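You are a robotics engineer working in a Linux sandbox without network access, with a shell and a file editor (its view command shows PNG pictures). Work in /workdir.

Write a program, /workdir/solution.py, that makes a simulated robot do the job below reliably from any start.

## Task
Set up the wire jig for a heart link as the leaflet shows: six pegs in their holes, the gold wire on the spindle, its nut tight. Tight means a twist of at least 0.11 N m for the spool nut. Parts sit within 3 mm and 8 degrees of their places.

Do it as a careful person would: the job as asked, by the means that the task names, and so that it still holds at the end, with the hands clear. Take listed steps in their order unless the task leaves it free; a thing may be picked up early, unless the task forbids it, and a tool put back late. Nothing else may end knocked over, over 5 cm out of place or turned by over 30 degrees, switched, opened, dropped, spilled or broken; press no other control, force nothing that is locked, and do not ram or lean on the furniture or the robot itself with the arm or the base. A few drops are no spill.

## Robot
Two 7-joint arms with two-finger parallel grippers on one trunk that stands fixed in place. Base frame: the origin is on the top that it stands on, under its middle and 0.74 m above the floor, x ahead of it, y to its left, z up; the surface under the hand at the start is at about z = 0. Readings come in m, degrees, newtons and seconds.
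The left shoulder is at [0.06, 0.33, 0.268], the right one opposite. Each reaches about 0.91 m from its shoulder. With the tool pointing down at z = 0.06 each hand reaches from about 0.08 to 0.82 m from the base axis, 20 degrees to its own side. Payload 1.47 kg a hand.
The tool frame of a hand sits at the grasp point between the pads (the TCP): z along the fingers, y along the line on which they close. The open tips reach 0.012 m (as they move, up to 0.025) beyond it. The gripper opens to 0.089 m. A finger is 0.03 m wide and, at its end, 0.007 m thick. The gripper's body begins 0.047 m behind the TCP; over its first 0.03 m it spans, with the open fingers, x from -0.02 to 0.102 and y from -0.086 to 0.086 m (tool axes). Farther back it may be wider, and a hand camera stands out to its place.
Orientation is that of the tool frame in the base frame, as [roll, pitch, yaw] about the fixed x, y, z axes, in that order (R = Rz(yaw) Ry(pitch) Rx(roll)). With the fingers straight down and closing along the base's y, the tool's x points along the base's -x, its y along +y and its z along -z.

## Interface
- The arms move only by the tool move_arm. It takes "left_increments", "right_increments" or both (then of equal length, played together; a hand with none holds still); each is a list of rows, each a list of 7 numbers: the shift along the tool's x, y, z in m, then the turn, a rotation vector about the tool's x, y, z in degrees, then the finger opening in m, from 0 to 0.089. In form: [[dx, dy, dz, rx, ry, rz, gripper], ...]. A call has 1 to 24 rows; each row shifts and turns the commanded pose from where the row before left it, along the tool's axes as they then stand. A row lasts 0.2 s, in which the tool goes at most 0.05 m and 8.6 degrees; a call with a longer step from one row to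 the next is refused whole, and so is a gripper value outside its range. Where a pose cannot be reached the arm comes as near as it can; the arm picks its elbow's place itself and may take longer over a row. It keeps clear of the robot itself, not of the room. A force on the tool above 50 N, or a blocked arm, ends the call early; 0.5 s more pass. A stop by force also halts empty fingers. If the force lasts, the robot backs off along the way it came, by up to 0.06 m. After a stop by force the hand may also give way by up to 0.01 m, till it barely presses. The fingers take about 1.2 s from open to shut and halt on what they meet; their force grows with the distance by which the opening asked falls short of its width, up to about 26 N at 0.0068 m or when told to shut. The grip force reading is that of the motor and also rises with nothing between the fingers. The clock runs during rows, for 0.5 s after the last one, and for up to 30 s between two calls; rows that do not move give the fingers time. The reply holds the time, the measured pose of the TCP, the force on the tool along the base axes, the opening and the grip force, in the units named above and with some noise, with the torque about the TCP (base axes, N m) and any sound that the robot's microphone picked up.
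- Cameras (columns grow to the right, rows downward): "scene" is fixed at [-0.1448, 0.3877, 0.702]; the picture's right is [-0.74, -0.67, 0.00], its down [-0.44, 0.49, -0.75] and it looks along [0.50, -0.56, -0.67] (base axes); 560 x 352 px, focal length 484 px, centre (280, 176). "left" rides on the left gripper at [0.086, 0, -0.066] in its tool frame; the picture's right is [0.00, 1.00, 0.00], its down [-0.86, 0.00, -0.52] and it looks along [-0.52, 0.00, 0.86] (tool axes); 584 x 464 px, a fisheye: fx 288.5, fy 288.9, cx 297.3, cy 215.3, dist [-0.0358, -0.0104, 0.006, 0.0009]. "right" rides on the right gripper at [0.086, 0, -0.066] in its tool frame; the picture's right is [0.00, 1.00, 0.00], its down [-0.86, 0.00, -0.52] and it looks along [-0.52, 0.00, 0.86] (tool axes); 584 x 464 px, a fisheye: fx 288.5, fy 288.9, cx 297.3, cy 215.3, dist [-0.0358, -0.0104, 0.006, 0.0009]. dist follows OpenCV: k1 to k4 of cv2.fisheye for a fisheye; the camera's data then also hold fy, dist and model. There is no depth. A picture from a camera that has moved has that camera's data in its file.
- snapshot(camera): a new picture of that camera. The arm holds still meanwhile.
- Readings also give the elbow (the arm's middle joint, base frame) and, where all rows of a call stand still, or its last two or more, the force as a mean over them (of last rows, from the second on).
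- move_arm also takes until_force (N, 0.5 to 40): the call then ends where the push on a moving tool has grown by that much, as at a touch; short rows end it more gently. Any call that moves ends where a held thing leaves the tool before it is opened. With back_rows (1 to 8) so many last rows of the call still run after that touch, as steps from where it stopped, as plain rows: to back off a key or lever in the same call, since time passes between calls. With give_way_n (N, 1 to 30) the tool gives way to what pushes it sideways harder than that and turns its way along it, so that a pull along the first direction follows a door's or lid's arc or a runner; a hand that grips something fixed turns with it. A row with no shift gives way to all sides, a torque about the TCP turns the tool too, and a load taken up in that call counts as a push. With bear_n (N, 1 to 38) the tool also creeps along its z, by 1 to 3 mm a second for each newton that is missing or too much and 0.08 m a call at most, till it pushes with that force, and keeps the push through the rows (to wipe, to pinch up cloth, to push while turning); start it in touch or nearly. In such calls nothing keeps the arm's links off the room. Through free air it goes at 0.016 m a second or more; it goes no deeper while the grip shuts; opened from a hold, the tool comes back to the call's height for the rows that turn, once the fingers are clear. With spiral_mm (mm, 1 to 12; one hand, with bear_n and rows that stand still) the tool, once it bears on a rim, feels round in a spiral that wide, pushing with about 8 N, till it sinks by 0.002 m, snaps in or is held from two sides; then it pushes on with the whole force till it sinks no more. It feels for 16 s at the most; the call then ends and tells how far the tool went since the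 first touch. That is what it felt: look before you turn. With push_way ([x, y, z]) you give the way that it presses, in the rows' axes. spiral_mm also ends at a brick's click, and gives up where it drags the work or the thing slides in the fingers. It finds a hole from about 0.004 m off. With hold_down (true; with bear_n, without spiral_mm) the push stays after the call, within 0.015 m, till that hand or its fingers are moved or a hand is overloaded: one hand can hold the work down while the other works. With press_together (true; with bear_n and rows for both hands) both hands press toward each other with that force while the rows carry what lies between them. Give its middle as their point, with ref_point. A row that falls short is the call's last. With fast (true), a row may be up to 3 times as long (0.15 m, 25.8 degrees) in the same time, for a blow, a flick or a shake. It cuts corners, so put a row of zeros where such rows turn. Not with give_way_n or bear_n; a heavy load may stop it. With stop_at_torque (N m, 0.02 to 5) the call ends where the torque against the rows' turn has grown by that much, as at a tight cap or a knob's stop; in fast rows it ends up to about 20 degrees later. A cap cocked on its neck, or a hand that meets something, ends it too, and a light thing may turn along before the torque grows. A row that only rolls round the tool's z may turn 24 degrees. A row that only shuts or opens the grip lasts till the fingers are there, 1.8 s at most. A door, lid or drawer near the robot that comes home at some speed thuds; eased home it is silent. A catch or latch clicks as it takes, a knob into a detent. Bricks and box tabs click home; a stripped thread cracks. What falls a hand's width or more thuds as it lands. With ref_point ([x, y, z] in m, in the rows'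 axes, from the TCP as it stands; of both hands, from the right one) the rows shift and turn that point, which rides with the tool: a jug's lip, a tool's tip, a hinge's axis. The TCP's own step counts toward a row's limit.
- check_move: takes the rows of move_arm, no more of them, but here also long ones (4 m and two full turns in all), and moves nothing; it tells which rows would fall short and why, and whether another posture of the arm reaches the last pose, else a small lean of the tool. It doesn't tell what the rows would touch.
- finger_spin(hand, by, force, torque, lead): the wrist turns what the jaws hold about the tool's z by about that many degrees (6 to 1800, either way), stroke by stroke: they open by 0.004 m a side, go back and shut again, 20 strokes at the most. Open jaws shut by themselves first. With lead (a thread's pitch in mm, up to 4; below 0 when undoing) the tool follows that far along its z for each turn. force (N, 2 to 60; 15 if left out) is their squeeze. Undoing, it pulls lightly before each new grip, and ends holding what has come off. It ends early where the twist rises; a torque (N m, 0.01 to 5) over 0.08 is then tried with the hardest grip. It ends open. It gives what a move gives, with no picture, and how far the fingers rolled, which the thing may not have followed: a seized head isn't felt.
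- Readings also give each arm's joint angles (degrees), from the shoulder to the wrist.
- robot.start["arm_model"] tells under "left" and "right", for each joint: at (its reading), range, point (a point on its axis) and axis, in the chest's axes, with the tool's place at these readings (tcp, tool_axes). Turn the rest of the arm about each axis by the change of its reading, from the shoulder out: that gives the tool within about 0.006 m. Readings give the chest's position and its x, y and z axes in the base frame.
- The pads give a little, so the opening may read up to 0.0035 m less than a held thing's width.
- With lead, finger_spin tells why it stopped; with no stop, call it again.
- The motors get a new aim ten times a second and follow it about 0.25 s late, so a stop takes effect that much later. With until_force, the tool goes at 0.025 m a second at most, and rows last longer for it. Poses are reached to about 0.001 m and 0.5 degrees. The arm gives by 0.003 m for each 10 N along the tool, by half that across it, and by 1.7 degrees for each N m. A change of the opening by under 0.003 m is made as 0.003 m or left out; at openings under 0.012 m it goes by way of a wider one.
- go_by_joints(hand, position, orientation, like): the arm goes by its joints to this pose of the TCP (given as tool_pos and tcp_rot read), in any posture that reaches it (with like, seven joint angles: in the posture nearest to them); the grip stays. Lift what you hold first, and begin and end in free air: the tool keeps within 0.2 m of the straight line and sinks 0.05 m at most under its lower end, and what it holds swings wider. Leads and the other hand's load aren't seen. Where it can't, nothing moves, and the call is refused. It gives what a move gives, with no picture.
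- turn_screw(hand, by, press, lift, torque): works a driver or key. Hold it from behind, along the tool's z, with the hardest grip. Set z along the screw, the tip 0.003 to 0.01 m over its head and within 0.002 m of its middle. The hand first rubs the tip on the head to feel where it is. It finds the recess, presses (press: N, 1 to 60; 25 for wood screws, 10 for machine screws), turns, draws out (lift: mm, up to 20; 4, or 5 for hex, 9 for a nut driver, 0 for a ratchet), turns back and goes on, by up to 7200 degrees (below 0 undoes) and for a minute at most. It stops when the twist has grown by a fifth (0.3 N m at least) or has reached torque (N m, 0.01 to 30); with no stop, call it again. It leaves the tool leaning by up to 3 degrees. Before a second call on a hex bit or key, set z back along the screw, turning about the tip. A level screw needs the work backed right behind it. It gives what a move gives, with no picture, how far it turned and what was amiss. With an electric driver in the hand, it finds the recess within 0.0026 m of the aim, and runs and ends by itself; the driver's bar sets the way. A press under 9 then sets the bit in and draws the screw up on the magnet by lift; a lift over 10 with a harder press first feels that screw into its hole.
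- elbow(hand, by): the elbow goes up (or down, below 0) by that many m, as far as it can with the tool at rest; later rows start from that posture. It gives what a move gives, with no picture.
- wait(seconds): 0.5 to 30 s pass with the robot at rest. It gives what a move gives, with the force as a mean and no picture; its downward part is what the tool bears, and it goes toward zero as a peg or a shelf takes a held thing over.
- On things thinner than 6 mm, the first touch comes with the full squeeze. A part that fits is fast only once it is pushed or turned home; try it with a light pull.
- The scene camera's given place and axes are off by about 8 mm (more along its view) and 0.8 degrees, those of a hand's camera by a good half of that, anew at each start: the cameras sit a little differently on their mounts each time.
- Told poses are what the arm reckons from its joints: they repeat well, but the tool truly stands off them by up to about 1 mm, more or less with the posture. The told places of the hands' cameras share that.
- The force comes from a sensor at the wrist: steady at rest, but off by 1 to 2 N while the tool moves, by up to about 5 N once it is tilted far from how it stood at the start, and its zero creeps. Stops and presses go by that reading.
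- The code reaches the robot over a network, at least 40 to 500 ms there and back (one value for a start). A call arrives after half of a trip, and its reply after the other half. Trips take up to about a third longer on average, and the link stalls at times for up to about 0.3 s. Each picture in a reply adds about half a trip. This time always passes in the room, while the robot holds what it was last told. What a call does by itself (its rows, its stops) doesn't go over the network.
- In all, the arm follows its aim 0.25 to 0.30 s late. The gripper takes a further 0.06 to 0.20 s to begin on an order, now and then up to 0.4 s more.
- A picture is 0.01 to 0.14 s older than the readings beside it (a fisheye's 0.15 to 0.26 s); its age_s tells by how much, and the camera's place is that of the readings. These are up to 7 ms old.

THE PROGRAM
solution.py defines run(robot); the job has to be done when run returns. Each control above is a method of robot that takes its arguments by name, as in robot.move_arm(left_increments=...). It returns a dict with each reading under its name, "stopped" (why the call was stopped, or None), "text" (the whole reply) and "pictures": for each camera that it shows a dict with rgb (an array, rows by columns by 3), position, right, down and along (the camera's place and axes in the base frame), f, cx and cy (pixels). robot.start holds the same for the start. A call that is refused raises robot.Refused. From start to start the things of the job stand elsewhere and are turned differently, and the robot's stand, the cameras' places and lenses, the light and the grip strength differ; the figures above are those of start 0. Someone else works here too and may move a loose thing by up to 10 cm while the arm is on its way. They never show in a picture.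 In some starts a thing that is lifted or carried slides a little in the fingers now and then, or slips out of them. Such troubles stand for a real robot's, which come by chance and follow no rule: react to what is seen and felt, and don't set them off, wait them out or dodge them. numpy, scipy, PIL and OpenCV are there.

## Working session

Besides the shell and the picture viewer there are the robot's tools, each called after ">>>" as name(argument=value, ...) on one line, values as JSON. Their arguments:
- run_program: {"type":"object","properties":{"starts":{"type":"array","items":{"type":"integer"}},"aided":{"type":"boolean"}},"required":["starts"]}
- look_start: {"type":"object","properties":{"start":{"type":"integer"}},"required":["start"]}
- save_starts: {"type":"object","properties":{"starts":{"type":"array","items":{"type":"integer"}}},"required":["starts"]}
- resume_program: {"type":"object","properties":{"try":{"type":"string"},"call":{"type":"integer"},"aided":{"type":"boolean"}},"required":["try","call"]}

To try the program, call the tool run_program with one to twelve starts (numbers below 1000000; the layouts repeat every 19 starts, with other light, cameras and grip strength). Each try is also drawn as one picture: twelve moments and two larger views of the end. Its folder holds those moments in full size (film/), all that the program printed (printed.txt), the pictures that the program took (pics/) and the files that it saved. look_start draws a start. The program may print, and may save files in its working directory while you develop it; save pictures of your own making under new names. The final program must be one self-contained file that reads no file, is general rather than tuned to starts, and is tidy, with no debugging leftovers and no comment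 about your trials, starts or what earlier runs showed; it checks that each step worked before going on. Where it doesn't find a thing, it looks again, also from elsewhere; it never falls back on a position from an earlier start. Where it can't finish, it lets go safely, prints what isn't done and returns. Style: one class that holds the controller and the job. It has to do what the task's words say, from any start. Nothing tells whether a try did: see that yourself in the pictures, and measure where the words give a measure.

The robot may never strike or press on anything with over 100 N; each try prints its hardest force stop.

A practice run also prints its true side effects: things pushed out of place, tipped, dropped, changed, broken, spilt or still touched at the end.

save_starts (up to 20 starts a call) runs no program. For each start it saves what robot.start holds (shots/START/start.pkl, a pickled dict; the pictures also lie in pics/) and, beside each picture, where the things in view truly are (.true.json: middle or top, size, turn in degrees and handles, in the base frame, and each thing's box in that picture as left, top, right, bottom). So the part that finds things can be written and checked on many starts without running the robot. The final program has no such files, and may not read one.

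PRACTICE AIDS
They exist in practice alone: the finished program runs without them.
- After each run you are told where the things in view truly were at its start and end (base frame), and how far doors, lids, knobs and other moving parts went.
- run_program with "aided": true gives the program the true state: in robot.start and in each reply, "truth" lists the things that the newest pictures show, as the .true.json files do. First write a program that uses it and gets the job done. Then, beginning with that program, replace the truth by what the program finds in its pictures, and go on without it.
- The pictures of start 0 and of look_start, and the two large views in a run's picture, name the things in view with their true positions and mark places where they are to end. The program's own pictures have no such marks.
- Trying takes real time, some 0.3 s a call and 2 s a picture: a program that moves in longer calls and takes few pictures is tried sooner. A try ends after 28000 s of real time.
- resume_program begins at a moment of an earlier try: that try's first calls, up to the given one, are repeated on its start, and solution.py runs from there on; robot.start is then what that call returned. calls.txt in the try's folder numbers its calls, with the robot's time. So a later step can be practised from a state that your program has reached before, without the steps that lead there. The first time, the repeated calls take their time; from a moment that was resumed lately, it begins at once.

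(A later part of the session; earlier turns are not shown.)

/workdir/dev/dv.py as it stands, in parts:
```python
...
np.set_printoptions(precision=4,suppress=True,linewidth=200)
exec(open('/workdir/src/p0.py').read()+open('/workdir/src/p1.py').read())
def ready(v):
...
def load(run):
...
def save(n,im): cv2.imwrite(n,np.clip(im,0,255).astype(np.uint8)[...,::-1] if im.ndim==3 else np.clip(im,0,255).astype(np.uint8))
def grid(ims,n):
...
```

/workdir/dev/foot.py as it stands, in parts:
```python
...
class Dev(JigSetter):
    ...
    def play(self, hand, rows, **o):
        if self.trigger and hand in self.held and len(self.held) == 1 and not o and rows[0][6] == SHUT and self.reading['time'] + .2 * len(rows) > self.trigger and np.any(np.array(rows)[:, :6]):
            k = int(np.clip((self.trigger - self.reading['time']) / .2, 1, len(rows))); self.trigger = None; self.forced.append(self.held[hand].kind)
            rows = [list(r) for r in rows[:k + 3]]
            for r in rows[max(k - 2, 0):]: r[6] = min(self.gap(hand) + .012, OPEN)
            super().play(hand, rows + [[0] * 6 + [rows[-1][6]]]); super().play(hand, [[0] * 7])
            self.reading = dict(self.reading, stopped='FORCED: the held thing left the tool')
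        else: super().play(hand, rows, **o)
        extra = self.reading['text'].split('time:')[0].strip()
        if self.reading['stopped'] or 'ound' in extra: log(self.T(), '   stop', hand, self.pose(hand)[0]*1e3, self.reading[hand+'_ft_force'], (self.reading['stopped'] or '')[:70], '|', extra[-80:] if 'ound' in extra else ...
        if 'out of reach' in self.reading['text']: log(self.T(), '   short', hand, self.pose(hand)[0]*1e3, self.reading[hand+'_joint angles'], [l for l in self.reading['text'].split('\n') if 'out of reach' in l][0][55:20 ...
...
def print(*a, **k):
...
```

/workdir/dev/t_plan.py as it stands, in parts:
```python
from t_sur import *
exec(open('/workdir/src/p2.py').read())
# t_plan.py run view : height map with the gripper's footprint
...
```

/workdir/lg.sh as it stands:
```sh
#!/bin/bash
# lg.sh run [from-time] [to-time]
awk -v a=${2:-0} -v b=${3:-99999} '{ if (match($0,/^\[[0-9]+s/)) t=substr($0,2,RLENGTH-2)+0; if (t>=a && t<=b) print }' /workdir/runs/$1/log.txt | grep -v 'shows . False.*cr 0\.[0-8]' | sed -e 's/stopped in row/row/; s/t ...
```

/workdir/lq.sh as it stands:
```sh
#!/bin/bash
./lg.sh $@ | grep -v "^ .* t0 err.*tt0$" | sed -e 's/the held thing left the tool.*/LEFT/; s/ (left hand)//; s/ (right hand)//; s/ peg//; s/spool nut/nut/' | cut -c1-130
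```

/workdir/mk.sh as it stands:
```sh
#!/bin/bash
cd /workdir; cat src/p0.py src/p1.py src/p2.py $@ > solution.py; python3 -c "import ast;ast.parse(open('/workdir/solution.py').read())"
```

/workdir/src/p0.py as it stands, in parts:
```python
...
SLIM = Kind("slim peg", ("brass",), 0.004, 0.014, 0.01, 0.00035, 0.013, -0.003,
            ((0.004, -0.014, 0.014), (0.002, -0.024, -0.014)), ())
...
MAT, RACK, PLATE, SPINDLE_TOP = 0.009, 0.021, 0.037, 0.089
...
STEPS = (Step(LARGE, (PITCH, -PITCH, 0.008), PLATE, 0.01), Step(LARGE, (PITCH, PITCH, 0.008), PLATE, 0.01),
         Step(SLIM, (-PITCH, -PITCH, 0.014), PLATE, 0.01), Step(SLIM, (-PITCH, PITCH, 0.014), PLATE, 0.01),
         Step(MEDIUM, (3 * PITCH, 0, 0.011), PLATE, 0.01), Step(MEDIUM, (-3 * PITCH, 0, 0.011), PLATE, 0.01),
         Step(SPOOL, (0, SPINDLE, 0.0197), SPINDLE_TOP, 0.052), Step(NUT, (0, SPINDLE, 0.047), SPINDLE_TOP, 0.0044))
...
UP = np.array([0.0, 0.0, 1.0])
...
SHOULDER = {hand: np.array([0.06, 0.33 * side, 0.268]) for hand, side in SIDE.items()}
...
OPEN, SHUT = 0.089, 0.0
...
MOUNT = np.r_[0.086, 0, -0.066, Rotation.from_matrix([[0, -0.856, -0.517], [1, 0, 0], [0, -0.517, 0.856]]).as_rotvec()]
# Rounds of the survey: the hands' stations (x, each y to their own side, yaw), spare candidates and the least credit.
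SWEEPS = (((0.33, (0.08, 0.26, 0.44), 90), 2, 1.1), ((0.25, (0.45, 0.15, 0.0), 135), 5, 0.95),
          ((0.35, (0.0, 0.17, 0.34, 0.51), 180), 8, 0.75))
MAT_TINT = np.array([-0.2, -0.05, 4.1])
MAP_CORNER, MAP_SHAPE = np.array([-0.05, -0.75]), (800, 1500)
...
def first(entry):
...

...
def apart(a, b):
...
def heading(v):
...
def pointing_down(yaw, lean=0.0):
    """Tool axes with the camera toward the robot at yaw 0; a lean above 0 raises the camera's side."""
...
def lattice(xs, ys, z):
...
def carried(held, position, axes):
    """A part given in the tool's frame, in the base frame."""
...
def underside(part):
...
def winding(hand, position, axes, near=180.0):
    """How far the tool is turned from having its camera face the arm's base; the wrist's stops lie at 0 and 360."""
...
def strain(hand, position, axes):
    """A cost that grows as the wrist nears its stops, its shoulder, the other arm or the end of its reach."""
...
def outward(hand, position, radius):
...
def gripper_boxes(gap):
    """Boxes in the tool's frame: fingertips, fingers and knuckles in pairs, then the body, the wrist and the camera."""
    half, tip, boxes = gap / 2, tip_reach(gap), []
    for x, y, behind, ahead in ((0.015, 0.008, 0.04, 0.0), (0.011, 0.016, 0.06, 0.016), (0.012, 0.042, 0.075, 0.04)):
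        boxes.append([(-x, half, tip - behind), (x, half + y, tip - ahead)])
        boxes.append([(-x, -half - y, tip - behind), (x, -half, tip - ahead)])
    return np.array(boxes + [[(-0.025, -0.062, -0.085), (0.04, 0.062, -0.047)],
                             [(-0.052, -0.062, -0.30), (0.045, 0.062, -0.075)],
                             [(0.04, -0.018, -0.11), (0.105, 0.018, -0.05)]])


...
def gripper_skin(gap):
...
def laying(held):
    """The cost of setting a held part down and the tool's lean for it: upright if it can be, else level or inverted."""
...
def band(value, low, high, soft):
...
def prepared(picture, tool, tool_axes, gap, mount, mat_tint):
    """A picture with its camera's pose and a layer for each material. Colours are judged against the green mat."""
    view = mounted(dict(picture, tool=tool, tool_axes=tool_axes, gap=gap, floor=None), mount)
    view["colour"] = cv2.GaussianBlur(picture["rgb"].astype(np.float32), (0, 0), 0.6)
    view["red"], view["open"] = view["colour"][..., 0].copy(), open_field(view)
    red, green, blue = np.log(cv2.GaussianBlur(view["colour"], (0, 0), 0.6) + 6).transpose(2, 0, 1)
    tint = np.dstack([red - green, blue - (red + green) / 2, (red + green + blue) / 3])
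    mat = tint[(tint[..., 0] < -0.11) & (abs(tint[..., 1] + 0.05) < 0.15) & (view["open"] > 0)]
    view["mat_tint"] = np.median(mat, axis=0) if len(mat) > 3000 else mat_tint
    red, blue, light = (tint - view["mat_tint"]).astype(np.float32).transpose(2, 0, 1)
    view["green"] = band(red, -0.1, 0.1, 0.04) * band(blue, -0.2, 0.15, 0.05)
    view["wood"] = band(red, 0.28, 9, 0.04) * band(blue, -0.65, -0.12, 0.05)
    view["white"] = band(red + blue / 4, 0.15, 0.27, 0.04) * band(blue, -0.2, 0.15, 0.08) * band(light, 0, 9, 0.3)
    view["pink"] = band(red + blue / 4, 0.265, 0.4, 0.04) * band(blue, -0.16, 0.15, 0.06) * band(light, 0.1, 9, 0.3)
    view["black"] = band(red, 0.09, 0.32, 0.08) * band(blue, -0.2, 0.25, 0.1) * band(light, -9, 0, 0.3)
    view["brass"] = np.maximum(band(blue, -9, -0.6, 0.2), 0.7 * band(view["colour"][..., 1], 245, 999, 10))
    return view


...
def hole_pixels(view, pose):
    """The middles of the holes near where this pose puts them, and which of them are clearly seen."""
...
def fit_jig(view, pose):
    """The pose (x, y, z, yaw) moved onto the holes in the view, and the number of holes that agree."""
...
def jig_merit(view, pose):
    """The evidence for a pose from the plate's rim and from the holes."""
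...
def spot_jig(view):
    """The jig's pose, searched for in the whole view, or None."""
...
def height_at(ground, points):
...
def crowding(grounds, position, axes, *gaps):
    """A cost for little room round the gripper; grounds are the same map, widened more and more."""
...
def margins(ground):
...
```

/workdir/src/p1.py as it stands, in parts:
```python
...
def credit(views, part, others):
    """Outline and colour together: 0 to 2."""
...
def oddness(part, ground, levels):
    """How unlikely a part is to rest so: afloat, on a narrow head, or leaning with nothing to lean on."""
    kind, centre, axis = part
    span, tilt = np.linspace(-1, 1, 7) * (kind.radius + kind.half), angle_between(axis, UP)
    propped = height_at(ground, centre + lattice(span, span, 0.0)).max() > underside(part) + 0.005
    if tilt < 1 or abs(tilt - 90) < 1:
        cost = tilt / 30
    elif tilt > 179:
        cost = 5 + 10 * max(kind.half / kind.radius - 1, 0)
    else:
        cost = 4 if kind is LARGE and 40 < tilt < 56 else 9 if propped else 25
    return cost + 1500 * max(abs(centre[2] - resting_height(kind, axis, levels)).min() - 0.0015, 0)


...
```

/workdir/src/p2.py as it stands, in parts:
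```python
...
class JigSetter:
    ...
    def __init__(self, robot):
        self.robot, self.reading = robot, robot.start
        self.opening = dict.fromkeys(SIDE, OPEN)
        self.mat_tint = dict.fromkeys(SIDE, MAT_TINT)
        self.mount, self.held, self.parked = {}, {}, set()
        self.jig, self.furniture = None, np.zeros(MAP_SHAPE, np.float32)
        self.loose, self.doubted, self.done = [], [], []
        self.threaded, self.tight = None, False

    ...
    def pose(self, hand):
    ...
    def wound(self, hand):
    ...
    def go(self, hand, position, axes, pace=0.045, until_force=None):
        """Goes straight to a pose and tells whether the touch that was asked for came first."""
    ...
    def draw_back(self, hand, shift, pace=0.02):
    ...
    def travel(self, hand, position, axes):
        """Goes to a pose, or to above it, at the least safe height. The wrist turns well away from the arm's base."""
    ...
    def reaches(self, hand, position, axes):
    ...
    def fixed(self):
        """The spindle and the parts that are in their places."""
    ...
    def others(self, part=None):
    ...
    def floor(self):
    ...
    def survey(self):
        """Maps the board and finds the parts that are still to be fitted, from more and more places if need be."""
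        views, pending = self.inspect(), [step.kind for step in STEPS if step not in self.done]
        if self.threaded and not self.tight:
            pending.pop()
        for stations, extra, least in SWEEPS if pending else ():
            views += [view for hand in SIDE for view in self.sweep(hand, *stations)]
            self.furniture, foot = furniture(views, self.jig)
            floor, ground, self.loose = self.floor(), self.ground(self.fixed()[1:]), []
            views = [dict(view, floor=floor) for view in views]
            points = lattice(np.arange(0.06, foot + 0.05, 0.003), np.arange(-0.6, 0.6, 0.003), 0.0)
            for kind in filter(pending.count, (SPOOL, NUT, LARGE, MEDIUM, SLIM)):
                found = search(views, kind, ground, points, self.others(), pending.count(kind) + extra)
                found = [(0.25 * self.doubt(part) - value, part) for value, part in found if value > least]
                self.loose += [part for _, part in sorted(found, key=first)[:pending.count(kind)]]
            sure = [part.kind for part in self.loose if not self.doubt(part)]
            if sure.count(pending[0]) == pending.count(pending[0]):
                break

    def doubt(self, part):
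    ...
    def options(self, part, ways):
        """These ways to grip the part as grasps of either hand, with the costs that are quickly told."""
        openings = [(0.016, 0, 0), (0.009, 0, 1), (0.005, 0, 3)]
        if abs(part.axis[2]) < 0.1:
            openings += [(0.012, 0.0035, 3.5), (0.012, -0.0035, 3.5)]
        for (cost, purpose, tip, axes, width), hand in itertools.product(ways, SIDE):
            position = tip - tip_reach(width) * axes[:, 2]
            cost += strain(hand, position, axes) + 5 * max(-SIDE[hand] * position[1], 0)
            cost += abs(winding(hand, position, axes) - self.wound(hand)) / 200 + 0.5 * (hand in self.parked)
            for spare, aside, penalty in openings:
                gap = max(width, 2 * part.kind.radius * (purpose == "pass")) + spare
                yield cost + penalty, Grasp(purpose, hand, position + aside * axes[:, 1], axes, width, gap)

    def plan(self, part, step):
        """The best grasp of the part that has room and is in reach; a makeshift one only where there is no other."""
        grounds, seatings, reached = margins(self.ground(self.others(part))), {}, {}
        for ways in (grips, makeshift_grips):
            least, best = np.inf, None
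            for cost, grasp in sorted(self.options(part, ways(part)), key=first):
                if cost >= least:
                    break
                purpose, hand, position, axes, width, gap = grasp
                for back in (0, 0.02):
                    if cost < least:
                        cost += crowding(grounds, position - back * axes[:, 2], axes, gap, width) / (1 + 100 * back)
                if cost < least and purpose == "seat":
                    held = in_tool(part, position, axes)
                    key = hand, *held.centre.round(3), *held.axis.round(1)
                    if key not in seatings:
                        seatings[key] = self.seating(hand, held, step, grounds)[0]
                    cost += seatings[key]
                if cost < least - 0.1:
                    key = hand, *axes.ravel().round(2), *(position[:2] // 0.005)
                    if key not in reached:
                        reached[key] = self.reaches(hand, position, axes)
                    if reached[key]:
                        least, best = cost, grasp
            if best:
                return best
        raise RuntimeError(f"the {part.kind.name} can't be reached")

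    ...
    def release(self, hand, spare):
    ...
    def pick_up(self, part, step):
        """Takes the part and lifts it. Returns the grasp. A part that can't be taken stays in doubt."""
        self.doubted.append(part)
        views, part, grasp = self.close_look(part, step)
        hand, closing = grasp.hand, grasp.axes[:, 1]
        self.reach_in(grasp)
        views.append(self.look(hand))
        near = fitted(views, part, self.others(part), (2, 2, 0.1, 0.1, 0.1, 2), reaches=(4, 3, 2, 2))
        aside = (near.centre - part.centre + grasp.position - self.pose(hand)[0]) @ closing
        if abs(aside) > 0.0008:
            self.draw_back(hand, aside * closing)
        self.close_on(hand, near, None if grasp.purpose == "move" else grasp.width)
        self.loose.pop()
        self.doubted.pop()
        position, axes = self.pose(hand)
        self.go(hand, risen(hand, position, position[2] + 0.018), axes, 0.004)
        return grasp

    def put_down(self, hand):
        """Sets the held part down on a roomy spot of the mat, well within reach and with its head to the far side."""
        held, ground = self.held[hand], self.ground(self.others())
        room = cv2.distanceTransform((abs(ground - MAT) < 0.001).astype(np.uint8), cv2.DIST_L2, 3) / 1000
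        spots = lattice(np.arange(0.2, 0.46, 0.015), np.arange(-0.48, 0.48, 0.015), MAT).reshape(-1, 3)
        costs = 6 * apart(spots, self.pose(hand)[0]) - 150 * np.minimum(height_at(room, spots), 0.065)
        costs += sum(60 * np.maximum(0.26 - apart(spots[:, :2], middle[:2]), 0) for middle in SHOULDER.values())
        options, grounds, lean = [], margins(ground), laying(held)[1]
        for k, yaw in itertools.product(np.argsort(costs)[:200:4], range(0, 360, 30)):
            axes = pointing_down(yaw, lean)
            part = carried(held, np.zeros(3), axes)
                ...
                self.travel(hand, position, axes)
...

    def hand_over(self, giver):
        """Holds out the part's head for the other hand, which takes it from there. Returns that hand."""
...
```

View /workdir/a.png

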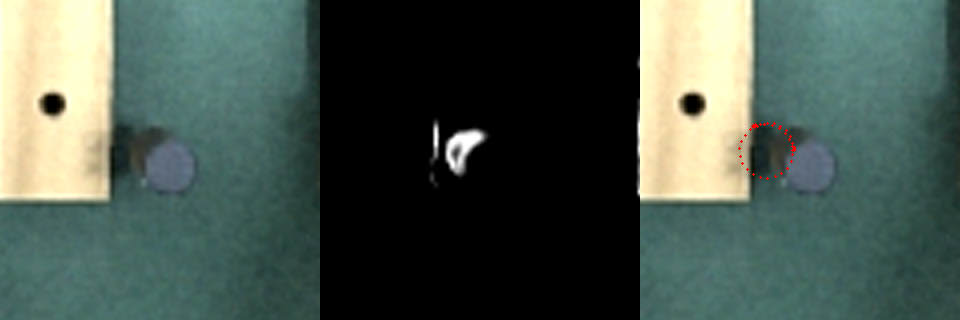

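```bash
cd /workdir && cat > dev/ed.py <<'E'
def sub(path, pairs):
    s=open('/workdir/'+path).read()
    for a,b in pairs:
        assert s.count(a)==1,(path,a,s.count(a))
        s=s.replace(a,b)
    open('/workdir/'+path,'w').write(s)
E
python3 - <<'E'
import sys; sys.path.insert(0,'dev')
from ed import sub
sub('src/p0.py',[
("(0.011, 0.016, 0.06, 0.016)","(0.011, 0.0155, 0.06, 0.008)"),
("""# Rounds of the survey: the hands' stations (x, each y to their own side, yaw), spare candidates and the least credit.
SWEEPS = (((0.33, (0.08, 0.26, 0.44), 90), 2, 1.1), ((0.25, (0.45, 0.15, 0.0), 135), 5, 0.95),
          ((0.35, (0.0, 0.17, 0.34, 0.51), 180), 8, 0.75))
""","""# Rounds of the survey: the hands' stations (x, each y to their own side, yaw), the number of spare candidates, the
# least credit for a part, and for how many of the coming steps a part has to be found to end the survey.
SWEEPS = (((0.33, (0.08, 0.26, 0.44), 90), 2, 1.1, len(STEPS)), ((0.25, (0.45, 0.15, 0.0), 135), 5, 0.95, 1),
          ((0.35, (0.0, 0.17, 0.34, 0.51), 180), 8, 0.75, 1))
"""),
("band(light, -9, 0, 0.3)","band(light, -9, 0.25, 0.3)"),
])
sub('src/p1.py',[
("""        cost = tilt / 30
""","""        cost = tilt / 30 + 10 * (kind is SLIM and tilt < 1 and centre[2] < RACK + kind.half - 0.001)
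"""),
('''"""How unlikely a part is to rest so: afloat, on a narrow head, or leaning with nothing to lean on."""''',
 '''"""How unlikely a part is to rest so: afloat, on a narrow end, or leaning with nothing to lean on."""'''),
])
sub('src/p2.py',[
("self.loose, self.doubted, self.done = [], [], []","self.loose, self.done = [], []\n        self.doubted, self.failed, self.spots = [], [], []"),
("for stations, extra, least in SWEEPS if pending else ():","for stations, extra, least, ahead in SWEEPS if pending else ():"),
("floor, ground, self.loose = self.floor(), self.ground(self.fixed()[1:]), []","floor, ground, self.loose, sure = self.floor(), self.ground(self.fixed()[1:]), [], []"),
("""                found = [(0.25 * self.doubt(part) - value, part) for value, part in found if value > least]
                self.loose += [part for _, part in sorted(found, key=first)[:pending.count(kind)]]
            sure = [part.kind for part in self.loose if not self.doubt(part)]
            if sure.count(pending[0]) == pending.count(pending[0]):
                break
""","""                found = [(value - 0.25 * self.doubt(part), part) for value, part in found if value > least]
                found = sorted(found, key=first, reverse=True)[:pending.count(kind)]
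                self.loose += [part for _, part in found]
                sure += [kind for value, _ in found if value > least]
            if all(sure.count(kind) >= pending[:ahead].count(kind) for kind in pending):
                break
"""),
("""            for spare, aside, penalty in openings:
""","""            tries = sum(other.hand == hand and apart(other.position, position) < 0.01
                        and np.trace(other.axes.T @ axes) > 2.9 for other in self.failed)
            cost += 6 * tries if tries < 2 else np.inf
            for spare, aside, penalty in openings:
"""),
("""                        cost += crowding(grounds, position - back * axes[:, 2], axes, gap, width) / (1 + 100 * back)
""","""                        gaps = gap, width, width / 2, SHUT
                        cost += crowding(grounds, position - back * axes[:, 2], axes, *gaps) / (1 + 100 * back)
"""),
("""        hand, closing = grasp.hand, grasp.axes[:, 1]
""","""        hand, closing = grasp.hand, grasp.axes[:, 1]
        self.failed.append(grasp)
"""),
("""        self.loose.pop()
        self.doubted.pop()
""","""        del self.loose[-1], self.doubted[-1], self.failed[-1]
"""),
('''Returns the grasp. A part that can't be taken stays in doubt."""''','''Returns the grasp. Where that fails, the part and the grasp stay on record."""'''),
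])
s=open('src/p2.py').read()
old=s[s.index("    def put_down(self, hand):"):s.index("    def hand_over(self, giver):")]
new='''    def resting_places(self, hand):
        """Tool poses that set the held part down well within reach, with room to take it anew; the best first."""
        held, ground = self.held[hand], self.ground(self.others())
        room = cv2.distanceTransform((abs(ground - MAT) < 0.001).astype(np.uint8), cv2.DIST_L2, 3) / 1000
        spots = lattice(np.arange(0.2, 0.46, 0.015), np.arange(-0.48, 0.48, 0.015), MAT).reshape(-1, 3)
        costs = 6 * apart(spots, self.pose(hand)[0]) - 150 * np.minimum(height_at(room, spots), 0.065)
        costs += sum(60 * np.maximum(0.26 - apart(spots[:, :2], middle[:2]), 0) for middle in SHOULDER.values())
        costs += sum(1.5 * (apart(spots[:, :2], used[:2]) < 0.04) for used in self.spots)
        options, grounds, lean = [], margins(ground), laying(held)[1]
        for k, yaw in itertools.product(np.argsort(costs)[:300:5], range(0, 360, 30)):
            axes = pointing_down(yaw, lean)
            part = carried(held, np.zeros(3), axes)
            height = max(-underside(part), 0.001 - (gripper_skin(round(self.gap(hand), 3)) @ axes[2]).min())
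            position = spots[k] - part.centre * (1, 1, 0) + height * UP
            anew = (spots[k] + 0.027 * UP, pointing_down(yaw))
            if abs(part.axis[2]) < 0.7:
                anew = (anew[0] - 0.018 * part.axis * (1, 1, 0), pointing_down(heading(part.axis)))
            cost = costs[k] + strain(hand, position, axes) + strain(hand, *anew)
            options.append((cost + abs(winding(hand, position, axes) - self.wound(hand)) / 200, (position, axes), anew))
        gap = min(max(self.gap(hand), 2 * held.kind.radius) + 0.02, OPEN)
        for cost, (position, axes), anew in sorted(options, key=first):
            if cost < np.inf and crowding(grounds, position + 0.002 * UP, axes, gap) + crowding(grounds, *anew, gap) < 1:
                yield position, axes

    def put_down(self, hand):
        for position, axes in self.resting_places(hand):
            if self.reaches(hand, position, axes):
                self.travel(hand, position, axes)
                if not self.go(hand, position + 0.004 * UP, axes, 0.01, until_force=3):
                    self.go(hand, position, axes, 0.001, until_force=2)
                self.loose.append(carried(self.held[hand], *self.pose(hand)))
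                self.spots.append(position)
                break
        self.release(hand, 0.012)
        self.draw_back(hand, -0.04 * self.pose(hand)[1][:, 2], 0.01)

'''
open('src/p2.py','w').write(s.replace(old,new))
E
awk 'length>120{print FILENAME": "FNR": "length}' src/*.py; cd dev; (python3 t_sur.py 024_start69:0,2,5 024_start61:0,1,2 024_start58:0,2 023_start45:0,2,3 > /tmp/s1.txt &  python3 t_bench.py 0 > /tmp/b0.txt;  python3 t_bench.py -1 >> /tmp/b0.txt; wait; cat /tmp/s1.txt /tmp/b0.txt)
```

```text
src/p2.py: 360: 121
024_start69 0 13 9 | spl 1.79 x0.64 | spt 1.40 x0.86 | lag 1.76 1.66 x0.87 | meg 1.45 (e5 t173/0 1.21) | slg 1.72 1.64 37s
024_start69 2 46 9 | spl 1.78 x0.48 | spt 1.50 x0.88 | lag 1.72 x0.96 | meg 1.49 1.28 | slg 1.75 1.65 33s
024_start69 5 110 15 | spl 1.78 x0.60 | spt 1.55 x0.53 | meg 1.30 x0.91 35s
024_start61 0 13 9 | spl 1.81 x0.61 | spt 1.40 x0.90 | lag 1.89 1.88 x1.03[463, 189, 43] | meg 1.62 1.49 | slg 1.72 1.68 43s
024_start61 1 39 9 | spl 1.84 x0.48 | spt 1.39 x1.02[355, 355, 23] | meg 1.62 1.44 x0.63 | slg 1.76 1.46 27s
024_start61 2 59 9 | spl 1.88 x0.51 | spt 1.38 x0.96 | meg 1.65 1.56 x0.72 | slg 1.30 25s
024_start58 0 13 9 | spl 1.81 x0.62 | spt 1.49 x0.95 | lag 1.75 1.75 x0.92 | meg 1.41 1.39 x0.95 | slg 1.71 1.64 35s
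024_start58 2 68 9 | spl 1.77 x0.55 | spt 1.53 | meg 1.47 1.41 x0.83 17s
023_start45 0 13 9 | spl 1.80 x0.64 | spt 1.44 x0.99 | lag 1.79 1.51 x0.91 | meg 1.56 1.35 x0.59 | slg 1.72 1.58 37s
023_start45 2 80 9 | spl 1.80 x0.79 | spt 1.44 | meg 1.46 22s
023_start45 3 96 9 | spl 1.84 x0.52 | spt 1.43 | meg 1.52 x0.61 21s
010_start2:73 slim peg [ -81.7 -302.7  -33. ] 90 0 pl 12.6 true -0.8 cr 1.35 true 0.00 79 1 [0. 0. 0.]
010_start2:113 slim peg [ -82.5 -301.6  -33. ] 90 0 pl 2.5 true -0.8 cr 1.22 true 0.00 85 1 [0. 0. 0.]
70 [0.4743 0.3843 0.2485] 55.557334661483765
010_start2:73 slim peg [ -81.3 -303.5  -33. ] 90 0 pl 13.3 true -0.8 cr 1.36 true 0.00 74 1 [0. 0. 0.]
010_start2:113 slim peg [ -82.1 -302.1  -33. ] 90 0 pl 15.4 true -0.8 cr 1.35 true 0.00 84 1 [0. 0. 0.]
011_start0:57 large peg [ 0.4 -0.4  1.8] 53 46 pl 53.4 true 55.2 cr 1.78 true 1.79 146 146 [ 0.4 -0.3  1.3]
69 [0.4804 0.3889 0.192 ] 54.1624596118927
```

```bash
cd /workdir && python3 - <<'E'
import sys; sys.path.insert(0,'dev')
from ed import sub
sub('src/p2.py',[
("""            if cost < np.inf and crowding(grounds, position + 0.002 * UP, axes, gap) + crowding(grounds, *anew, gap) < 1:
                yield position, axes

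    def put_down(self, hand):
        for position, axes in self.resting_places(hand):
            if self.reaches(hand, position, axes):
                self.travel(hand, position, axes)
                if not self.go(hand, position + 0.004 * UP, axes, 0.01, until_force=3):
                    self.go(hand, position, axes, 0.001, until_force=2)
                self.loose.append(carried(self.held[hand], *self.pose(hand)))
                self.spots.append(position)
                break
        self.release(hand, 0.012)
        self.draw_back(hand, -0.04 * self.pose(hand)[1][:, 2], 0.01)
""","""            if cost < np.inf and crowding(grounds, position + 0.002 * UP, axes, gap) < 1:
                if crowding(grounds, *anew, gap) < 1 and self.reaches(hand, position, axes):
                    return position, axes
        position, axes = self.pose(hand)
        return np.r_[outward(hand, position, 0.25)[:2], 0.03], axes

    def put_down(self, hand):
        position, axes = self.resting_place(hand)
        self.travel(hand, position, axes)
        if not self.go(hand, position + 0.004 * UP, axes, 0.01, until_force=3):
            self.go(hand, position, axes, 0.001, until_force=2)
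        self.loose.append(carried(self.held[hand], *self.pose(hand)))
        self.spots.append(position)
        self.release(hand, 0.012)
        self.draw_back(hand, -0.04 * axes[:, 2], 0.01)
"""),
('''    def resting_places(self, hand):
        """Tool poses that set the held part down well within reach, with room to take it anew; the best first."""''',
'''    def resting_place(self, hand):
        """The tool pose that sets the held part down with room to take it anew; failing that, just below."""'''),
])
sub('dev/foot.py',[("and np.any(np.array(rows)[:, :6]):","and np.abs(np.array(rows)[:, :3]).sum() > .017:")])
E
awk 'length>120{print FILENAME": "FNR": "length}' src/*.py; ./mk.sh dev/foot.py
```

```text
(no output)
```

>>> run_program(starts=[76,80,81,83,84,87,89,90,91,92,93,94], aided=true)

```text
start 76: the program ran to its end; ended at 916 s after 464 calls; force stops 0; side effects: none; picture: runs/025_start76/film.png
truly, at the start (base frame, m): large peg middle [0.235, 0.001, 0.022], turned -156.0 degrees; large peg middle [0.417, -0.067, 0.022], turned -140.0 degrees; slim peg middle [0.32, 0.115, 0.03], turned -90.0 degrees; slim peg middle [0.24, 0.17, 0.03], turned -90.0 degrees; medium peg middle [0.364, 0.159, 0.025], turned 45.0 degrees; medium peg middle [0.357, 0.104, 0.025], turned -18.0 degrees; jig spool middle [0.331, -0.279, 0.029], turned -52.0 degrees; spool nut middle [0.152, -0.336, 0.017], turned 31.0 degrees; leaflet middle [0.569, -0.152, 0.133], turned -91.0 degrees; wire jig middle [0.285, -0.13, 0.049], turned -90.0 degrees; work board middle [0.3, -0.13, 0.011], turned -90.0 degrees
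truly, at the end (base frame, m): large peg middle [0.299, -0.112, 0.04], turned 99.0 degrees; large peg middle [0.466, -0.089, 0.013], turned 61.0 degrees; slim peg middle [0.32, 0.115, 0.03], turned -90.0 degrees; slim peg middle [0.24, 0.17, 0.03], turned -90.0 degrees; medium peg middle [0.364, 0.159, 0.025], turned 45.0 degrees; medium peg middle [0.357, 0.104, 0.025], turned -18.0 degrees; jig spool middle [0.331, -0.279, 0.029], turned -52.0 degrees; spool nut middle [0.152, -0.336, 0.017], turned 31.0 degrees; leaflet middle [0.569, -0.152, 0.133], turned -91.0 degrees; work board middle [0.3, -0.13, 0.011], turned -90.0 degrees; wire jig middle [0.285, -0.13, 0.049], turned -90.0 degrees
- left the tool
- FORCED: left the tool.
- the large peg can't be reached.
- the large peg can't be reached.
GAVE UP
time 915.2 views 98 cpu 513

start 80: the program ran to its end; ended at 978 s after 559 calls; force stops 0; side effects: none; picture: runs/025_start80/film.png
truly, at the start (base frame, m): large peg middle [0.291, 0.275, 0.022], turned -143.0 degrees; large peg middle [0.269, 0.219, 0.022], turned 125.0 degrees; slim peg middle [0.32, 0.315, 0.03], turned -90.0 degrees; slim peg middle [0.24, 0.37, 0.03], turned -90.0 degrees; medium peg middle [0.395, 0.394, 0.025], turned -136.0 degrees; medium peg middle [0.373, 0.348, 0.025], turned 104.0 degrees; jig spool middle [0.408, 0.159, 0.029], turned 104.0 degrees; spool nut middle [0.153, -0.143, 0.017], turned 23.0 degrees; leaflet middle [0.566, -0.014, 0.133], turned -90.0 degrees; wire jig middle [0.285, 0.07, 0.049], turned -90.0 degrees; work board middle [0.3, 0.07, 0.011], turned -90.0 degrees
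truly, at the end (base frame, m): large peg middle [0.299, 0.088, 0.04], turned 172.0 degrees; large peg middle [0.299, 0.116, 0.04], turned -173.0 degrees; slim peg middle [0.271, 0.116, 0.046], turned -60.0 degrees; slim peg middle [0.271, 0.088, 0.046], turned 75.0 degrees; medium peg middle [0.243, 0.102, 0.043], turned -31.0 degrees; medium peg middle [0.327, 0.102, 0.043], turned 29.0 degrees; jig spool middle [0.285, 0.009, 0.057], turned 14.0 degrees; spool nut middle [0.285, 0.008, 0.085], turned 142.0 degrees; teal t-shirt middle [0.137, -0.72, 0.022], its own corners (two of the hem, then the upper outer ends) [[0.087, -0.743, 0.003], [0.141, -0.714, 0.002], [0.17, -0.782, 0.001], [0.093, -0.605, 0.002]], the middle of its top edge [0.182, -0.685, 0.002], 22% lying open; work board middle [0.3, 0.07, 0.011], turned -90.0 degrees; wire jig middle [0.285, 0.07, 0.049], turned -90.0 degrees
- FORCED: left the tool.
- FORCED: left the tool.
The jig is set up and its nut is tight.
time 977.5 views 102 cpu 130

start 81: the program ran to its end; ended at 101 s after 66 calls; force stops 0; side effects: none; picture: runs/025_start81/film.png
truly, at the start (base frame, m): large peg middle [0.397, 0.059, 0.022], turned -51.0 degrees; large peg middle [0.449, -0.069, 0.022], turned -33.0 degrees; slim peg middle [0.37, 0.165, 0.03], turned -90.0 degrees; slim peg middle [0.29, 0.22, 0.03], turned -90.0 degrees; medium peg middle [0.313, 0.164, 0.025], turned -11.0 degrees; medium peg middle [0.427, 0.148, 0.025], turned 124.0 degrees; jig spool middle [0.463, -0.18, 0.029], turned 103.0 degrees; spool nut middle [0.192, -0.325, 0.012], turned -59.0 degrees; wire jig middle [0.335, -0.08, 0.049], turned -90.0 degrees; work board middle [0.35, -0.08, 0.011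], turned -90.0 degrees; leaflet middle [0.615, -0.101, 0.133], turned -90.0 degrees
truly, at the end (base frame, m): large peg middle [0.397, 0.059, 0.022], turned -51.0 degrees; large peg middle [0.449, -0.069, 0.022], turned -33.0 degrees; slim peg middle [0.37, 0.165, 0.03], turned -90.0 degrees; slim peg middle [0.29, 0.22, 0.03], turned -90.0 degrees; medium peg middle [0.313, 0.164, 0.025], turned -11.0 degrees; medium peg middle [0.427, 0.148, 0.025], turned 124.0 degrees; jig spool middle [0.463, -0.18, 0.029], turned 103.0 degrees; spool nut middle [0.192, -0.325, 0.012], turned -59.0 degrees; wire jig middle [0.335, -0.08, 0.049], turned -90.0 degrees; work board middle [0.35, -0.08, 0.011], turned -90.0 degrees; leaflet middle [0.615, -0.101, 0.133], turned -90.0 degrees
- the left camera's pictures of the jig don't agree.
- the left camera's pictures of the jig don't agree.
GAVE UP
time 101.2 views 18 cpu 11

start 83: the program ran to its end; ended at 1571 s after 841 calls; force stops 0; side effects: none; picture: runs/025_start83/film.png
truly, at the start (base frame, m): large peg middle [0.392, 0.151, 0.022], turned -90.0 degrees; large peg middle [0.273, 0.24, 0.02], turned 91.0 degrees; slim peg middle [0.32, 0.265, 0.03], turned -90.0 degrees; slim peg middle [0.24, 0.32, 0.03], turned -90.0 degrees; medium peg middle [0.373, 0.368, 0.025], turned 70.0 degrees; medium peg middle [0.273, 0.353, 0.025], turned 123.0 degrees; jig spool middle [0.287, -0.15, 0.029], turned 71.0 degrees; spool nut middle [0.166, -0.234, 0.017], turned 120.0 degrees; leaflet middle [0.57, 0.02, 0.133], turned -90.0 degrees; wire jig middle [0.285, 0.02, 0.049], turned -90.0 degrees; work board middle [0.3, 0.02, 0.011], turned -90.0 degrees
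truly, at the end (base frame, m): large peg middle [0.298, 0.065, 0.04], turned -11.0 degrees; large peg middle [0.297, 0.037, 0.04], turned 170.0 degrees; slim peg middle [0.27, 0.065, 0.046], turned -71.0 degrees; slim peg middle [0.269, 0.036, 0.046], turned 91.0 degrees; medium peg middle [0.326, 0.051, 0.043], turned -4.0 degrees; medium peg middle [0.242, 0.051, 0.043], turned 172.0 degrees; jig spool middle [0.284, -0.043, 0.057], turned 56.0 degrees; spool nut middle [0.284, -0.043, 0.085], turned 96.0 degrees; teal t-shirt middle [0.137, -0.77, 0.022], its own corners (two of the hem, then the upper outer ends) [[0.086, -0.793, 0.003], [0.141, -0.764, 0.002], [0.169, -0.832, 0.001], [0.093, -0.655, 0.002]], the middle of its top edge [0.182, -0.735, 0.002], 22% lying open
- the large peg isn't where it was seen.
- left the tool
- FORCED: left the tool.
- FORCED: left the tool.
The jig is set up and its nut is tight.
time 1570.8 views 143 cpu 291

start 84: the program ran to its end; ended at 1050 s after 522 calls; force stops 0; side effects: none; picture: runs/025_start84/film.png
truly, at the start (base frame, m): large peg middle [0.327, 0.014, 0.02], turned -180.0 degrees; large peg middle [0.248, 0.015, 0.022], turned -177.0 degrees; slim peg middle [0.32, 0.115, 0.03], turned -90.0 degrees; slim peg middle [0.24, 0.17, 0.03], turned -90.0 degrees; medium peg middle [0.399, 0.207, 0.025], turned 123.0 degrees; medium peg middle [0.303, 0.253, 0.025], turned -67.0 degrees; jig spool middle [0.401, -0.211, 0.029], turned 75.0 degrees; spool nut middle [0.193, -0.32, 0.017], turned -109.0 degrees; leaflet middle [0.565, -0.163, 0.133], turned -90.0 degrees; wire jig middle [0.285, -0.13, 0.049], turned -90.0 degrees; work board middle [0.3, -0.13, 0.011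], turned -90.0 degrees
truly, at the end (base frame, m): large peg middle [0.36, -0.224, 0.02], turned 80.0 degrees; large peg middle [0.299, -0.112, 0.04], turned -132.0 degrees; slim peg middle [0.32, 0.115, 0.03], turned -90.0 degrees; slim peg middle [0.24, 0.17, 0.03], turned -90.0 degrees; medium peg middle [0.399, 0.207, 0.025], turned 123.0 degrees; medium peg middle [0.303, 0.253, 0.025], turned -67.0 degrees; jig spool middle [0.401, -0.211, 0.029], turned 75.0 degrees; spool nut middle [0.193, -0.32, 0.017], turned -109.0 degrees; wire jig middle [0.285, -0.13, 0.049], turned -90.0 degrees; work board middle [0.3, -0.13, 0.011], turned -90.0 degrees; leaflet middle [0.565, -0.163, 0.133], turned -90.0 degrees
- left the tool
- FORCED: left the tool.
- the large peg can't be reached.
- the large peg can't be reached.
GAVE UP
time 1049.1 views 102 cpu 416

start 87: the program did not end by itself; ended at 690 s after 379 calls; force stops 0; side effects: none; picture: runs/025_start87/film.png
truly, at the start (base frame, m): large peg middle [0.456, -0.163, 0.022], turned -117.0 degrees; large peg middle [0.338, 0.104, 0.02], turned 88.0 degrees; slim peg middle [0.37, 0.165, 0.03], turned -90.0 degrees; slim peg middle [0.29, 0.22, 0.03], turned -90.0 degrees; medium peg middle [0.322, 0.242, 0.025], turned -89.0 degrees; medium peg middle [0.375, 0.3, 0.025], turned -112.0 degrees; jig spool middle [0.284, -0.238, 0.029], turned 170.0 degrees; spool nut middle [0.221, -0.29, 0.017], turned -116.0 degrees; wire jig middle [0.335, -0.08, 0.049], turned -90.0 degrees; work board middle [0.35, -0.08, 0.011], turned -90.0 degrees; leaflet middle [0.62, -0.08, 0.133], turned -90.0 degrees
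truly, at the end (base frame, m): large peg middle [0.349, -0.062, 0.04], turned -90.0 degrees; large peg middle [0.511, -0.067, 0.011], turned 180.0 degrees; slim peg middle [0.37, 0.165, 0.03], turned -90.0 degrees; slim peg middle [0.29, 0.22, 0.03], turned -90.0 degrees; medium peg middle [0.322, 0.242, 0.025], turned -89.0 degrees; medium peg middle [0.375, 0.3, 0.025], turned -112.0 degrees; jig spool middle [0.284, -0.238, 0.029], turned 170.0 degrees; spool nut middle [0.221, -0.29, 0.017], turned -116.0 degrees; wire jig middle [0.335, -0.08, 0.049], turned -90.0 degrees; work board middle [0.35, -0.08, 0.011], turned -90.0 degrees; leaflet middle [0.62, -0.08, 0.133], turned -90.0 degrees
- FORCED: left the tool.
- the large peg can't be reached.
- the large peg can't be reached.

start 89: the program ran to its end; ended at 1149 s after 599 calls; force stops 0; side effects: none; picture: runs/025_start89/film.png
truly, at the start (base frame, m): large peg middle [0.304, 0.1, 0.022], turned -42.0 degrees; large peg middle [0.364, 0.187, 0.022], turned -118.0 degrees; slim peg middle [0.32, 0.215, 0.03], turned -90.0 degrees; slim peg middle [0.24, 0.27, 0.03], turned -90.0 degrees; medium peg middle [0.416, 0.229, 0.025], turned 142.0 degrees; medium peg middle [0.296, 0.299, 0.025], turned -14.0 degrees; jig spool middle [0.234, -0.202, 0.029], turned 59.0 degrees; spool nut middle [0.24, -0.319, 0.017], turned -167.0 degrees; leaflet middle [0.57, -0.03, 0.133], turned -90.0 degrees; wire jig middle [0.285, -0.03, 0.049], turned -90.0 degrees; work board middle [0.3, -0.03, 0.011], turned -90.0 degrees
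truly, at the end (base frame, m): large peg middle [0.299, 0.016, 0.04], turned -26.0 degrees; large peg middle [0.299, -0.012, 0.04], turned 155.0 degrees; slim peg middle [0.271, 0.016, 0.046], turned -156.0 degrees; slim peg middle [0.271, -0.012, 0.046], turned 105.0 degrees; medium peg middle [0.327, 0.002, 0.043], turned 67.0 degrees; medium peg middle [0.243, 0.002, 0.043], turned 121.0 degrees; jig spool middle [0.285, -0.092, 0.057], turned 68.0 degrees; spool nut middle [0.285, -0.092, 0.085], turned 176.0 degrees
- FORCED: left the tool.
- FORCED: left the tool.
The jig is set up and its nut is tight.
time 1149.2 views 105 cpu 151

start 90: the program ran to its end; ended at 845 s after 496 calls; force stops 0; side effects: none; picture: runs/025_start90/film.png
truly, at the start (base frame, m): large peg middle [0.277, 0.068, 0.022], turned -175.0 degrees; large peg middle [0.452, 0.025, 0.022], turned -54.0 degrees; slim peg middle [0.37, 0.165, 0.03], turned -90.0 degrees; slim peg middle [0.29, 0.22, 0.03], turned -90.0 degrees; medium peg middle [0.402, 0.218, 0.025], turned 46.0 degrees; medium peg middle [0.454, 0.228, 0.025], turned -73.0 degrees; jig spool middle [0.383, -0.243, 0.029], turned -151.0 degrees; spool nut middle [0.187, -0.36, 0.009], turned 28.0 degrees; leaflet middle [0.62, -0.08, 0.133], turned -90.0 degrees; wire jig middle [0.335, -0.08, 0.049], turned -90.0 degrees; work board middle [0.35, -0.08, 0.011], turned -90.0 degrees
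truly, at the end (base frame, m): large peg middle [0.348, -0.034, 0.04], turned 19.0 degrees; large peg middle [0.348, -0.062, 0.04], turned -145.0 degrees; slim peg middle [0.32, -0.062, 0.046], turned 14.0 degrees; medium peg middle [0.377, -0.049, 0.043], turned -30.0 degrees; medium peg middle [0.293, -0.048, 0.043], turned 31.0 degrees; jig spool middle [0.334, -0.142, 0.057], turned -167.0 degrees; spool nut middle [0.333, -0.142, 0.085], turned -25.0 degrees; wire jig middle [0.334, -0.08, 0.049], turned -91.0 degrees; work board middle [0.35, -0.08, 0.011], turned -90.0 degrees
- FORCED: left the tool.
The jig is set up and its nut is tight.
time 844.8 views 90 cpu 110

start 91: the program ran to its end; ended at 1258 s after 719 calls; force stops 0; side effects: none; picture: runs/025_start91/film.png
truly, at the start (base frame, m): large peg middle [0.303, -0.224, 0.022], turned 50.0 degrees; large peg middle [0.399, -0.071, 0.022], turned 43.0 degrees; slim peg middle [0.32, 0.165, 0.03], turned -90.0 degrees; slim peg middle [0.24, 0.22, 0.03], turned -90.0 degrees; medium peg middle [0.401, 0.234, 0.025], turned 167.0 degrees; medium peg middle [0.352, 0.182, 0.025], turned 27.0 degrees; jig spool middle [0.37, -0.268, 0.029], turned -105.0 degrees; spool nut middle [0.235, -0.334, 0.017], turned 30.0 degrees; leaflet middle [0.57, -0.08, 0.133], turned -90.0 degrees; wire jig middle [0.285, -0.08, 0.049], turned -90.0 degrees; work board middle [0.3, -0.08, 0.011], turned -90.0 degrees
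truly, at the end (base frame, m): large peg middle [0.299, -0.034, 0.04], turned 77.0 degrees; large peg middle [0.298, -0.062, 0.04], turned 77.0 degrees; slim peg middle [0.271, -0.062, 0.046], turned 75.0 degrees; slim peg middle [0.271, -0.034, 0.046], turned -173.0 degrees; medium peg middle [0.243, -0.048, 0.043], turned -88.0 degrees; medium peg middle [0.326, -0.048, 0.043], turned -48.0 degrees; jig spool middle [0.285, -0.142, 0.057], turned -120.0 degrees; spool nut middle [0.284, -0.142, 0.085], turned -18.0 degrees; wire jig middle [0.285, -0.08, 0.049], turned -90.0 degrees; work board middle [0.3, -0.08, 0.011], turned -90.0 degrees
- FORCED: left the tool.
- FORCED: left the tool.
- FORCED: left the tool.
The jig is set up and its nut is tight.
time 1258.1 views 123 cpu 187

start 92: the program ran to its end; ended at 1468 s after 750 calls; force stops 0; side effects: none; picture: runs/025_start92/film.png
truly, at the start (base frame, m): large peg middle [0.239, 0.095, 0.022], turned 167.0 degrees; large peg middle [0.259, -0.159, 0.022], turned -153.0 degrees; slim peg middle [0.32, 0.215, 0.03], turned -90.0 degrees; slim peg middle [0.24, 0.27, 0.03], turned -90.0 degrees; medium peg middle [0.268, 0.284, 0.025], turned -122.0 degrees; medium peg middle [0.29, 0.343, 0.025], turned -133.0 degrees; jig spool middle [0.349, -0.189, 0.029], turned -96.0 degrees; spool nut middle [0.237, -0.252, 0.017], turned 32.0 degrees; leaflet middle [0.566, -0.031, 0.133], turned -91.0 degrees; wire jig middle [0.285, -0.03, 0.049], turned -90.0 degrees; work board middle [0.3, -0.03, 0.011], turned -90.0 degrees
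truly, at the end (base frame, m): large peg middle [0.299, -0.013, 0.04], turned 77.0 degrees; large peg middle [0.299, 0.016, 0.04], turned -169.0 degrees; slim peg middle [0.271, -0.012, 0.046], turned 59.0 degrees; slim peg middle [0.271, 0.016, 0.046], turned -88.0 degrees; medium peg middle [0.327, 0.001, 0.043], turned -168.0 degrees; medium peg middle [0.243, 0.002, 0.043], turned 54.0 degrees; jig spool middle [0.284, -0.092, 0.057], turned -111.0 degrees; spool nut middle [0.284, -0.092, 0.085], turned 37.0 degrees
- FORCED: left the tool.
- FORCED: left the tool.
- FORCED: left the tool.
The jig is set up and its nut is tight.
time 1467.7 views 127 cpu 210

start 93: the program ran to its end; ended at 1477 s after 755 calls; force stops 0; side effects: none; picture: runs/025_start93/film.png
truly, at the start (base frame, m): large peg middle [0.364, -0.221, 0.022], turned -94.0 degrees; large peg middle [0.456, 0.1, 0.022], turned -85.0 degrees; slim peg middle [0.37, 0.165, 0.03], turned -90.0 degrees; slim peg middle [0.29, 0.22, 0.03], turned -90.0 degrees; medium peg middle [0.4, 0.287, 0.025], turned 32.0 degrees; medium peg middle [0.314, 0.309, 0.025], turned -95.0 degrees; jig spool middle [0.442, -0.302, 0.029], turned 5.0 degrees; spool nut middle [0.192, -0.315, 0.012], turned -63.0 degrees; wire jig middle [0.335, -0.08, 0.049], turned -90.0 degrees; leaflet middle [0.62, -0.08, 0.133], turned -90.0 degrees; work board middle [0.35, -0.08, 0.011], turned -90.0 degrees
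truly, at the end (base frame, m): large peg middle [0.349, -0.035, 0.04], turned -113.0 degrees; large peg middle [0.348, -0.063, 0.04], turned -161.0 degrees; slim peg middle [0.32, -0.063, 0.046], turned 54.0 degrees; slim peg middle [0.321, -0.034, 0.046], turned -102.0 degrees; medium peg middle [0.293, -0.048, 0.043], turned 136.0 degrees; medium peg middle [0.376, -0.049, 0.043], turned -169.0 degrees; jig spool middle [0.333, -0.143, 0.057], turned -15.0 degrees; spool nut middle [0.333, -0.142, 0.085], turned 30.0 degrees; wire jig middle [0.334, -0.081, 0.049], turned -91.0 degrees; work board middle [0.35, -0.08, 0.011], turned -90.0 degrees
- FORCED: left the tool.
- FORCED: left the tool.
- left the tool
- FORCED: left the tool.
The jig is set up and its nut is tight.
time 1477.0 views 134 cpu 235

start 94: the program ran to its end; ended at 908 s after 404 calls; force stops 0; side effects: none; picture: runs/025_start94/film.png
truly, at the start (base frame, m): large peg middle [0.422, -0.048, 0.022], turned -2.0 degrees; large peg middle [0.422, 0.086, 0.022], turned -23.0 degrees; slim peg middle [0.37, 0.115, 0.03], turned -90.0 degrees; slim peg middle [0.29, 0.17, 0.03], turned -90.0 degrees; medium peg middle [0.305, 0.254, 0.025], turned 154.0 degrees; medium peg middle [0.466, 0.099, 0.025], turned -2.0 degrees; jig spool middle [0.386, -0.29, 0.029], turned 33.0 degrees; spool nut middle [0.29, -0.384, 0.017], turned 119.0 degrees; wire jig middle [0.335, -0.13, 0.049], turned -90.0 degrees; work board middle [0.35, -0.13, 0.011], turned -90.0 degrees; leaflet middle [0.619, -0.135, 0.133], turned -89.0 degrees
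truly, at the end (base frame, m): large peg middle [0.349, -0.084, 0.04], turned -107.0 degrees; large peg middle [0.349, -0.112, 0.04], turned -98.0 degrees; slim peg middle [0.321, -0.084, 0.046], turned -45.0 degrees; slim peg middle [0.321, -0.112, 0.046], turned 15.0 degrees; medium peg middle [0.377, -0.098, 0.043], turned 78.0 degrees; medium peg middle [0.293, -0.098, 0.043], turned 89.0 degrees; jig spool middle [0.335, -0.192, 0.057], turned 18.0 degrees; spool nut middle [0.335, -0.192, 0.085], turned 105.0 degrees; wire jig middle [0.335, -0.13, 0.049], turned -90.0 degrees; work board middle [0.35, -0.13, 0.011], turned -90.0 degrees; leaflet middle [0.619, -0.135, 0.133], turned -89.0 degrees
The jig is set up and its nut is tight.
time 907.5 views 74 cpu 93
```

```bash
cd /workdir && tail -3 runs/025_start87/printed.txt; ./lq.sh 025_start87 | tail -8; cd dev; cat > t2.py <<'E'
from dv import *
vs=load('025_start81'); V=[prepared(v,v['tool'],v['tool_axes'],v['gap'],MOUNT,MAT_TINT) for v in vs[:6]]
for v in V:
    p=spot_jig(v); print(p, p is not None and (fit_jig(v,p)[1], hole_pixels(v,p)[1].sum(), jig_merit(v,p)))
save('/workdir/a.png',grid([v['rgb'] for v in V],3))
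E
python3 t2.py
```

```text
- FORCED: left the tool.
- the large peg can't be reached.
- the large peg can't be reached.
[330s v43] STEP 1 large
[365s v44] plan large [511.6 -63. 11.] t90 err[0.4 -1. 0.] tt90 NONE 0
[365s v44] SETBACK the large can't be reached do/do/fetch/pick_up/close_look/plan/plan
[514s v60] survey 16 views cpu 105 done [0] jig [335.5 -48.3 36.6 -0.3] 
 large [513.7 -64.2 11.] t90 err[2.6 -2.2 0.] tt90
[514s v60] STEP 1 large
[548s v61] plan large [511.9 -63.1 11.] t90 err[0.7 -1.1 0.] tt90 NONE 0
[548s v61] SETBACK the large can't be reached do/do/fetch/pick_up/close_look/plan/plan
[ 0.3421 -0.0505  0.0517 -0.1273] (48, np.int64(48), np.float32(47.70822))
[ 0.3421 -0.0542  0.0512 -0.1738] (48, np.int64(48), np.float32(51.615894))
None False
[ 0.3285 -0.0544  0.0513 -0.2103] (46, np.int64(47), np.float32(55.930477))
[ 0.342  -0.0408  0.0511 -0.1602] (46, np.int64(47), np.float32(55.499886))
None False
```

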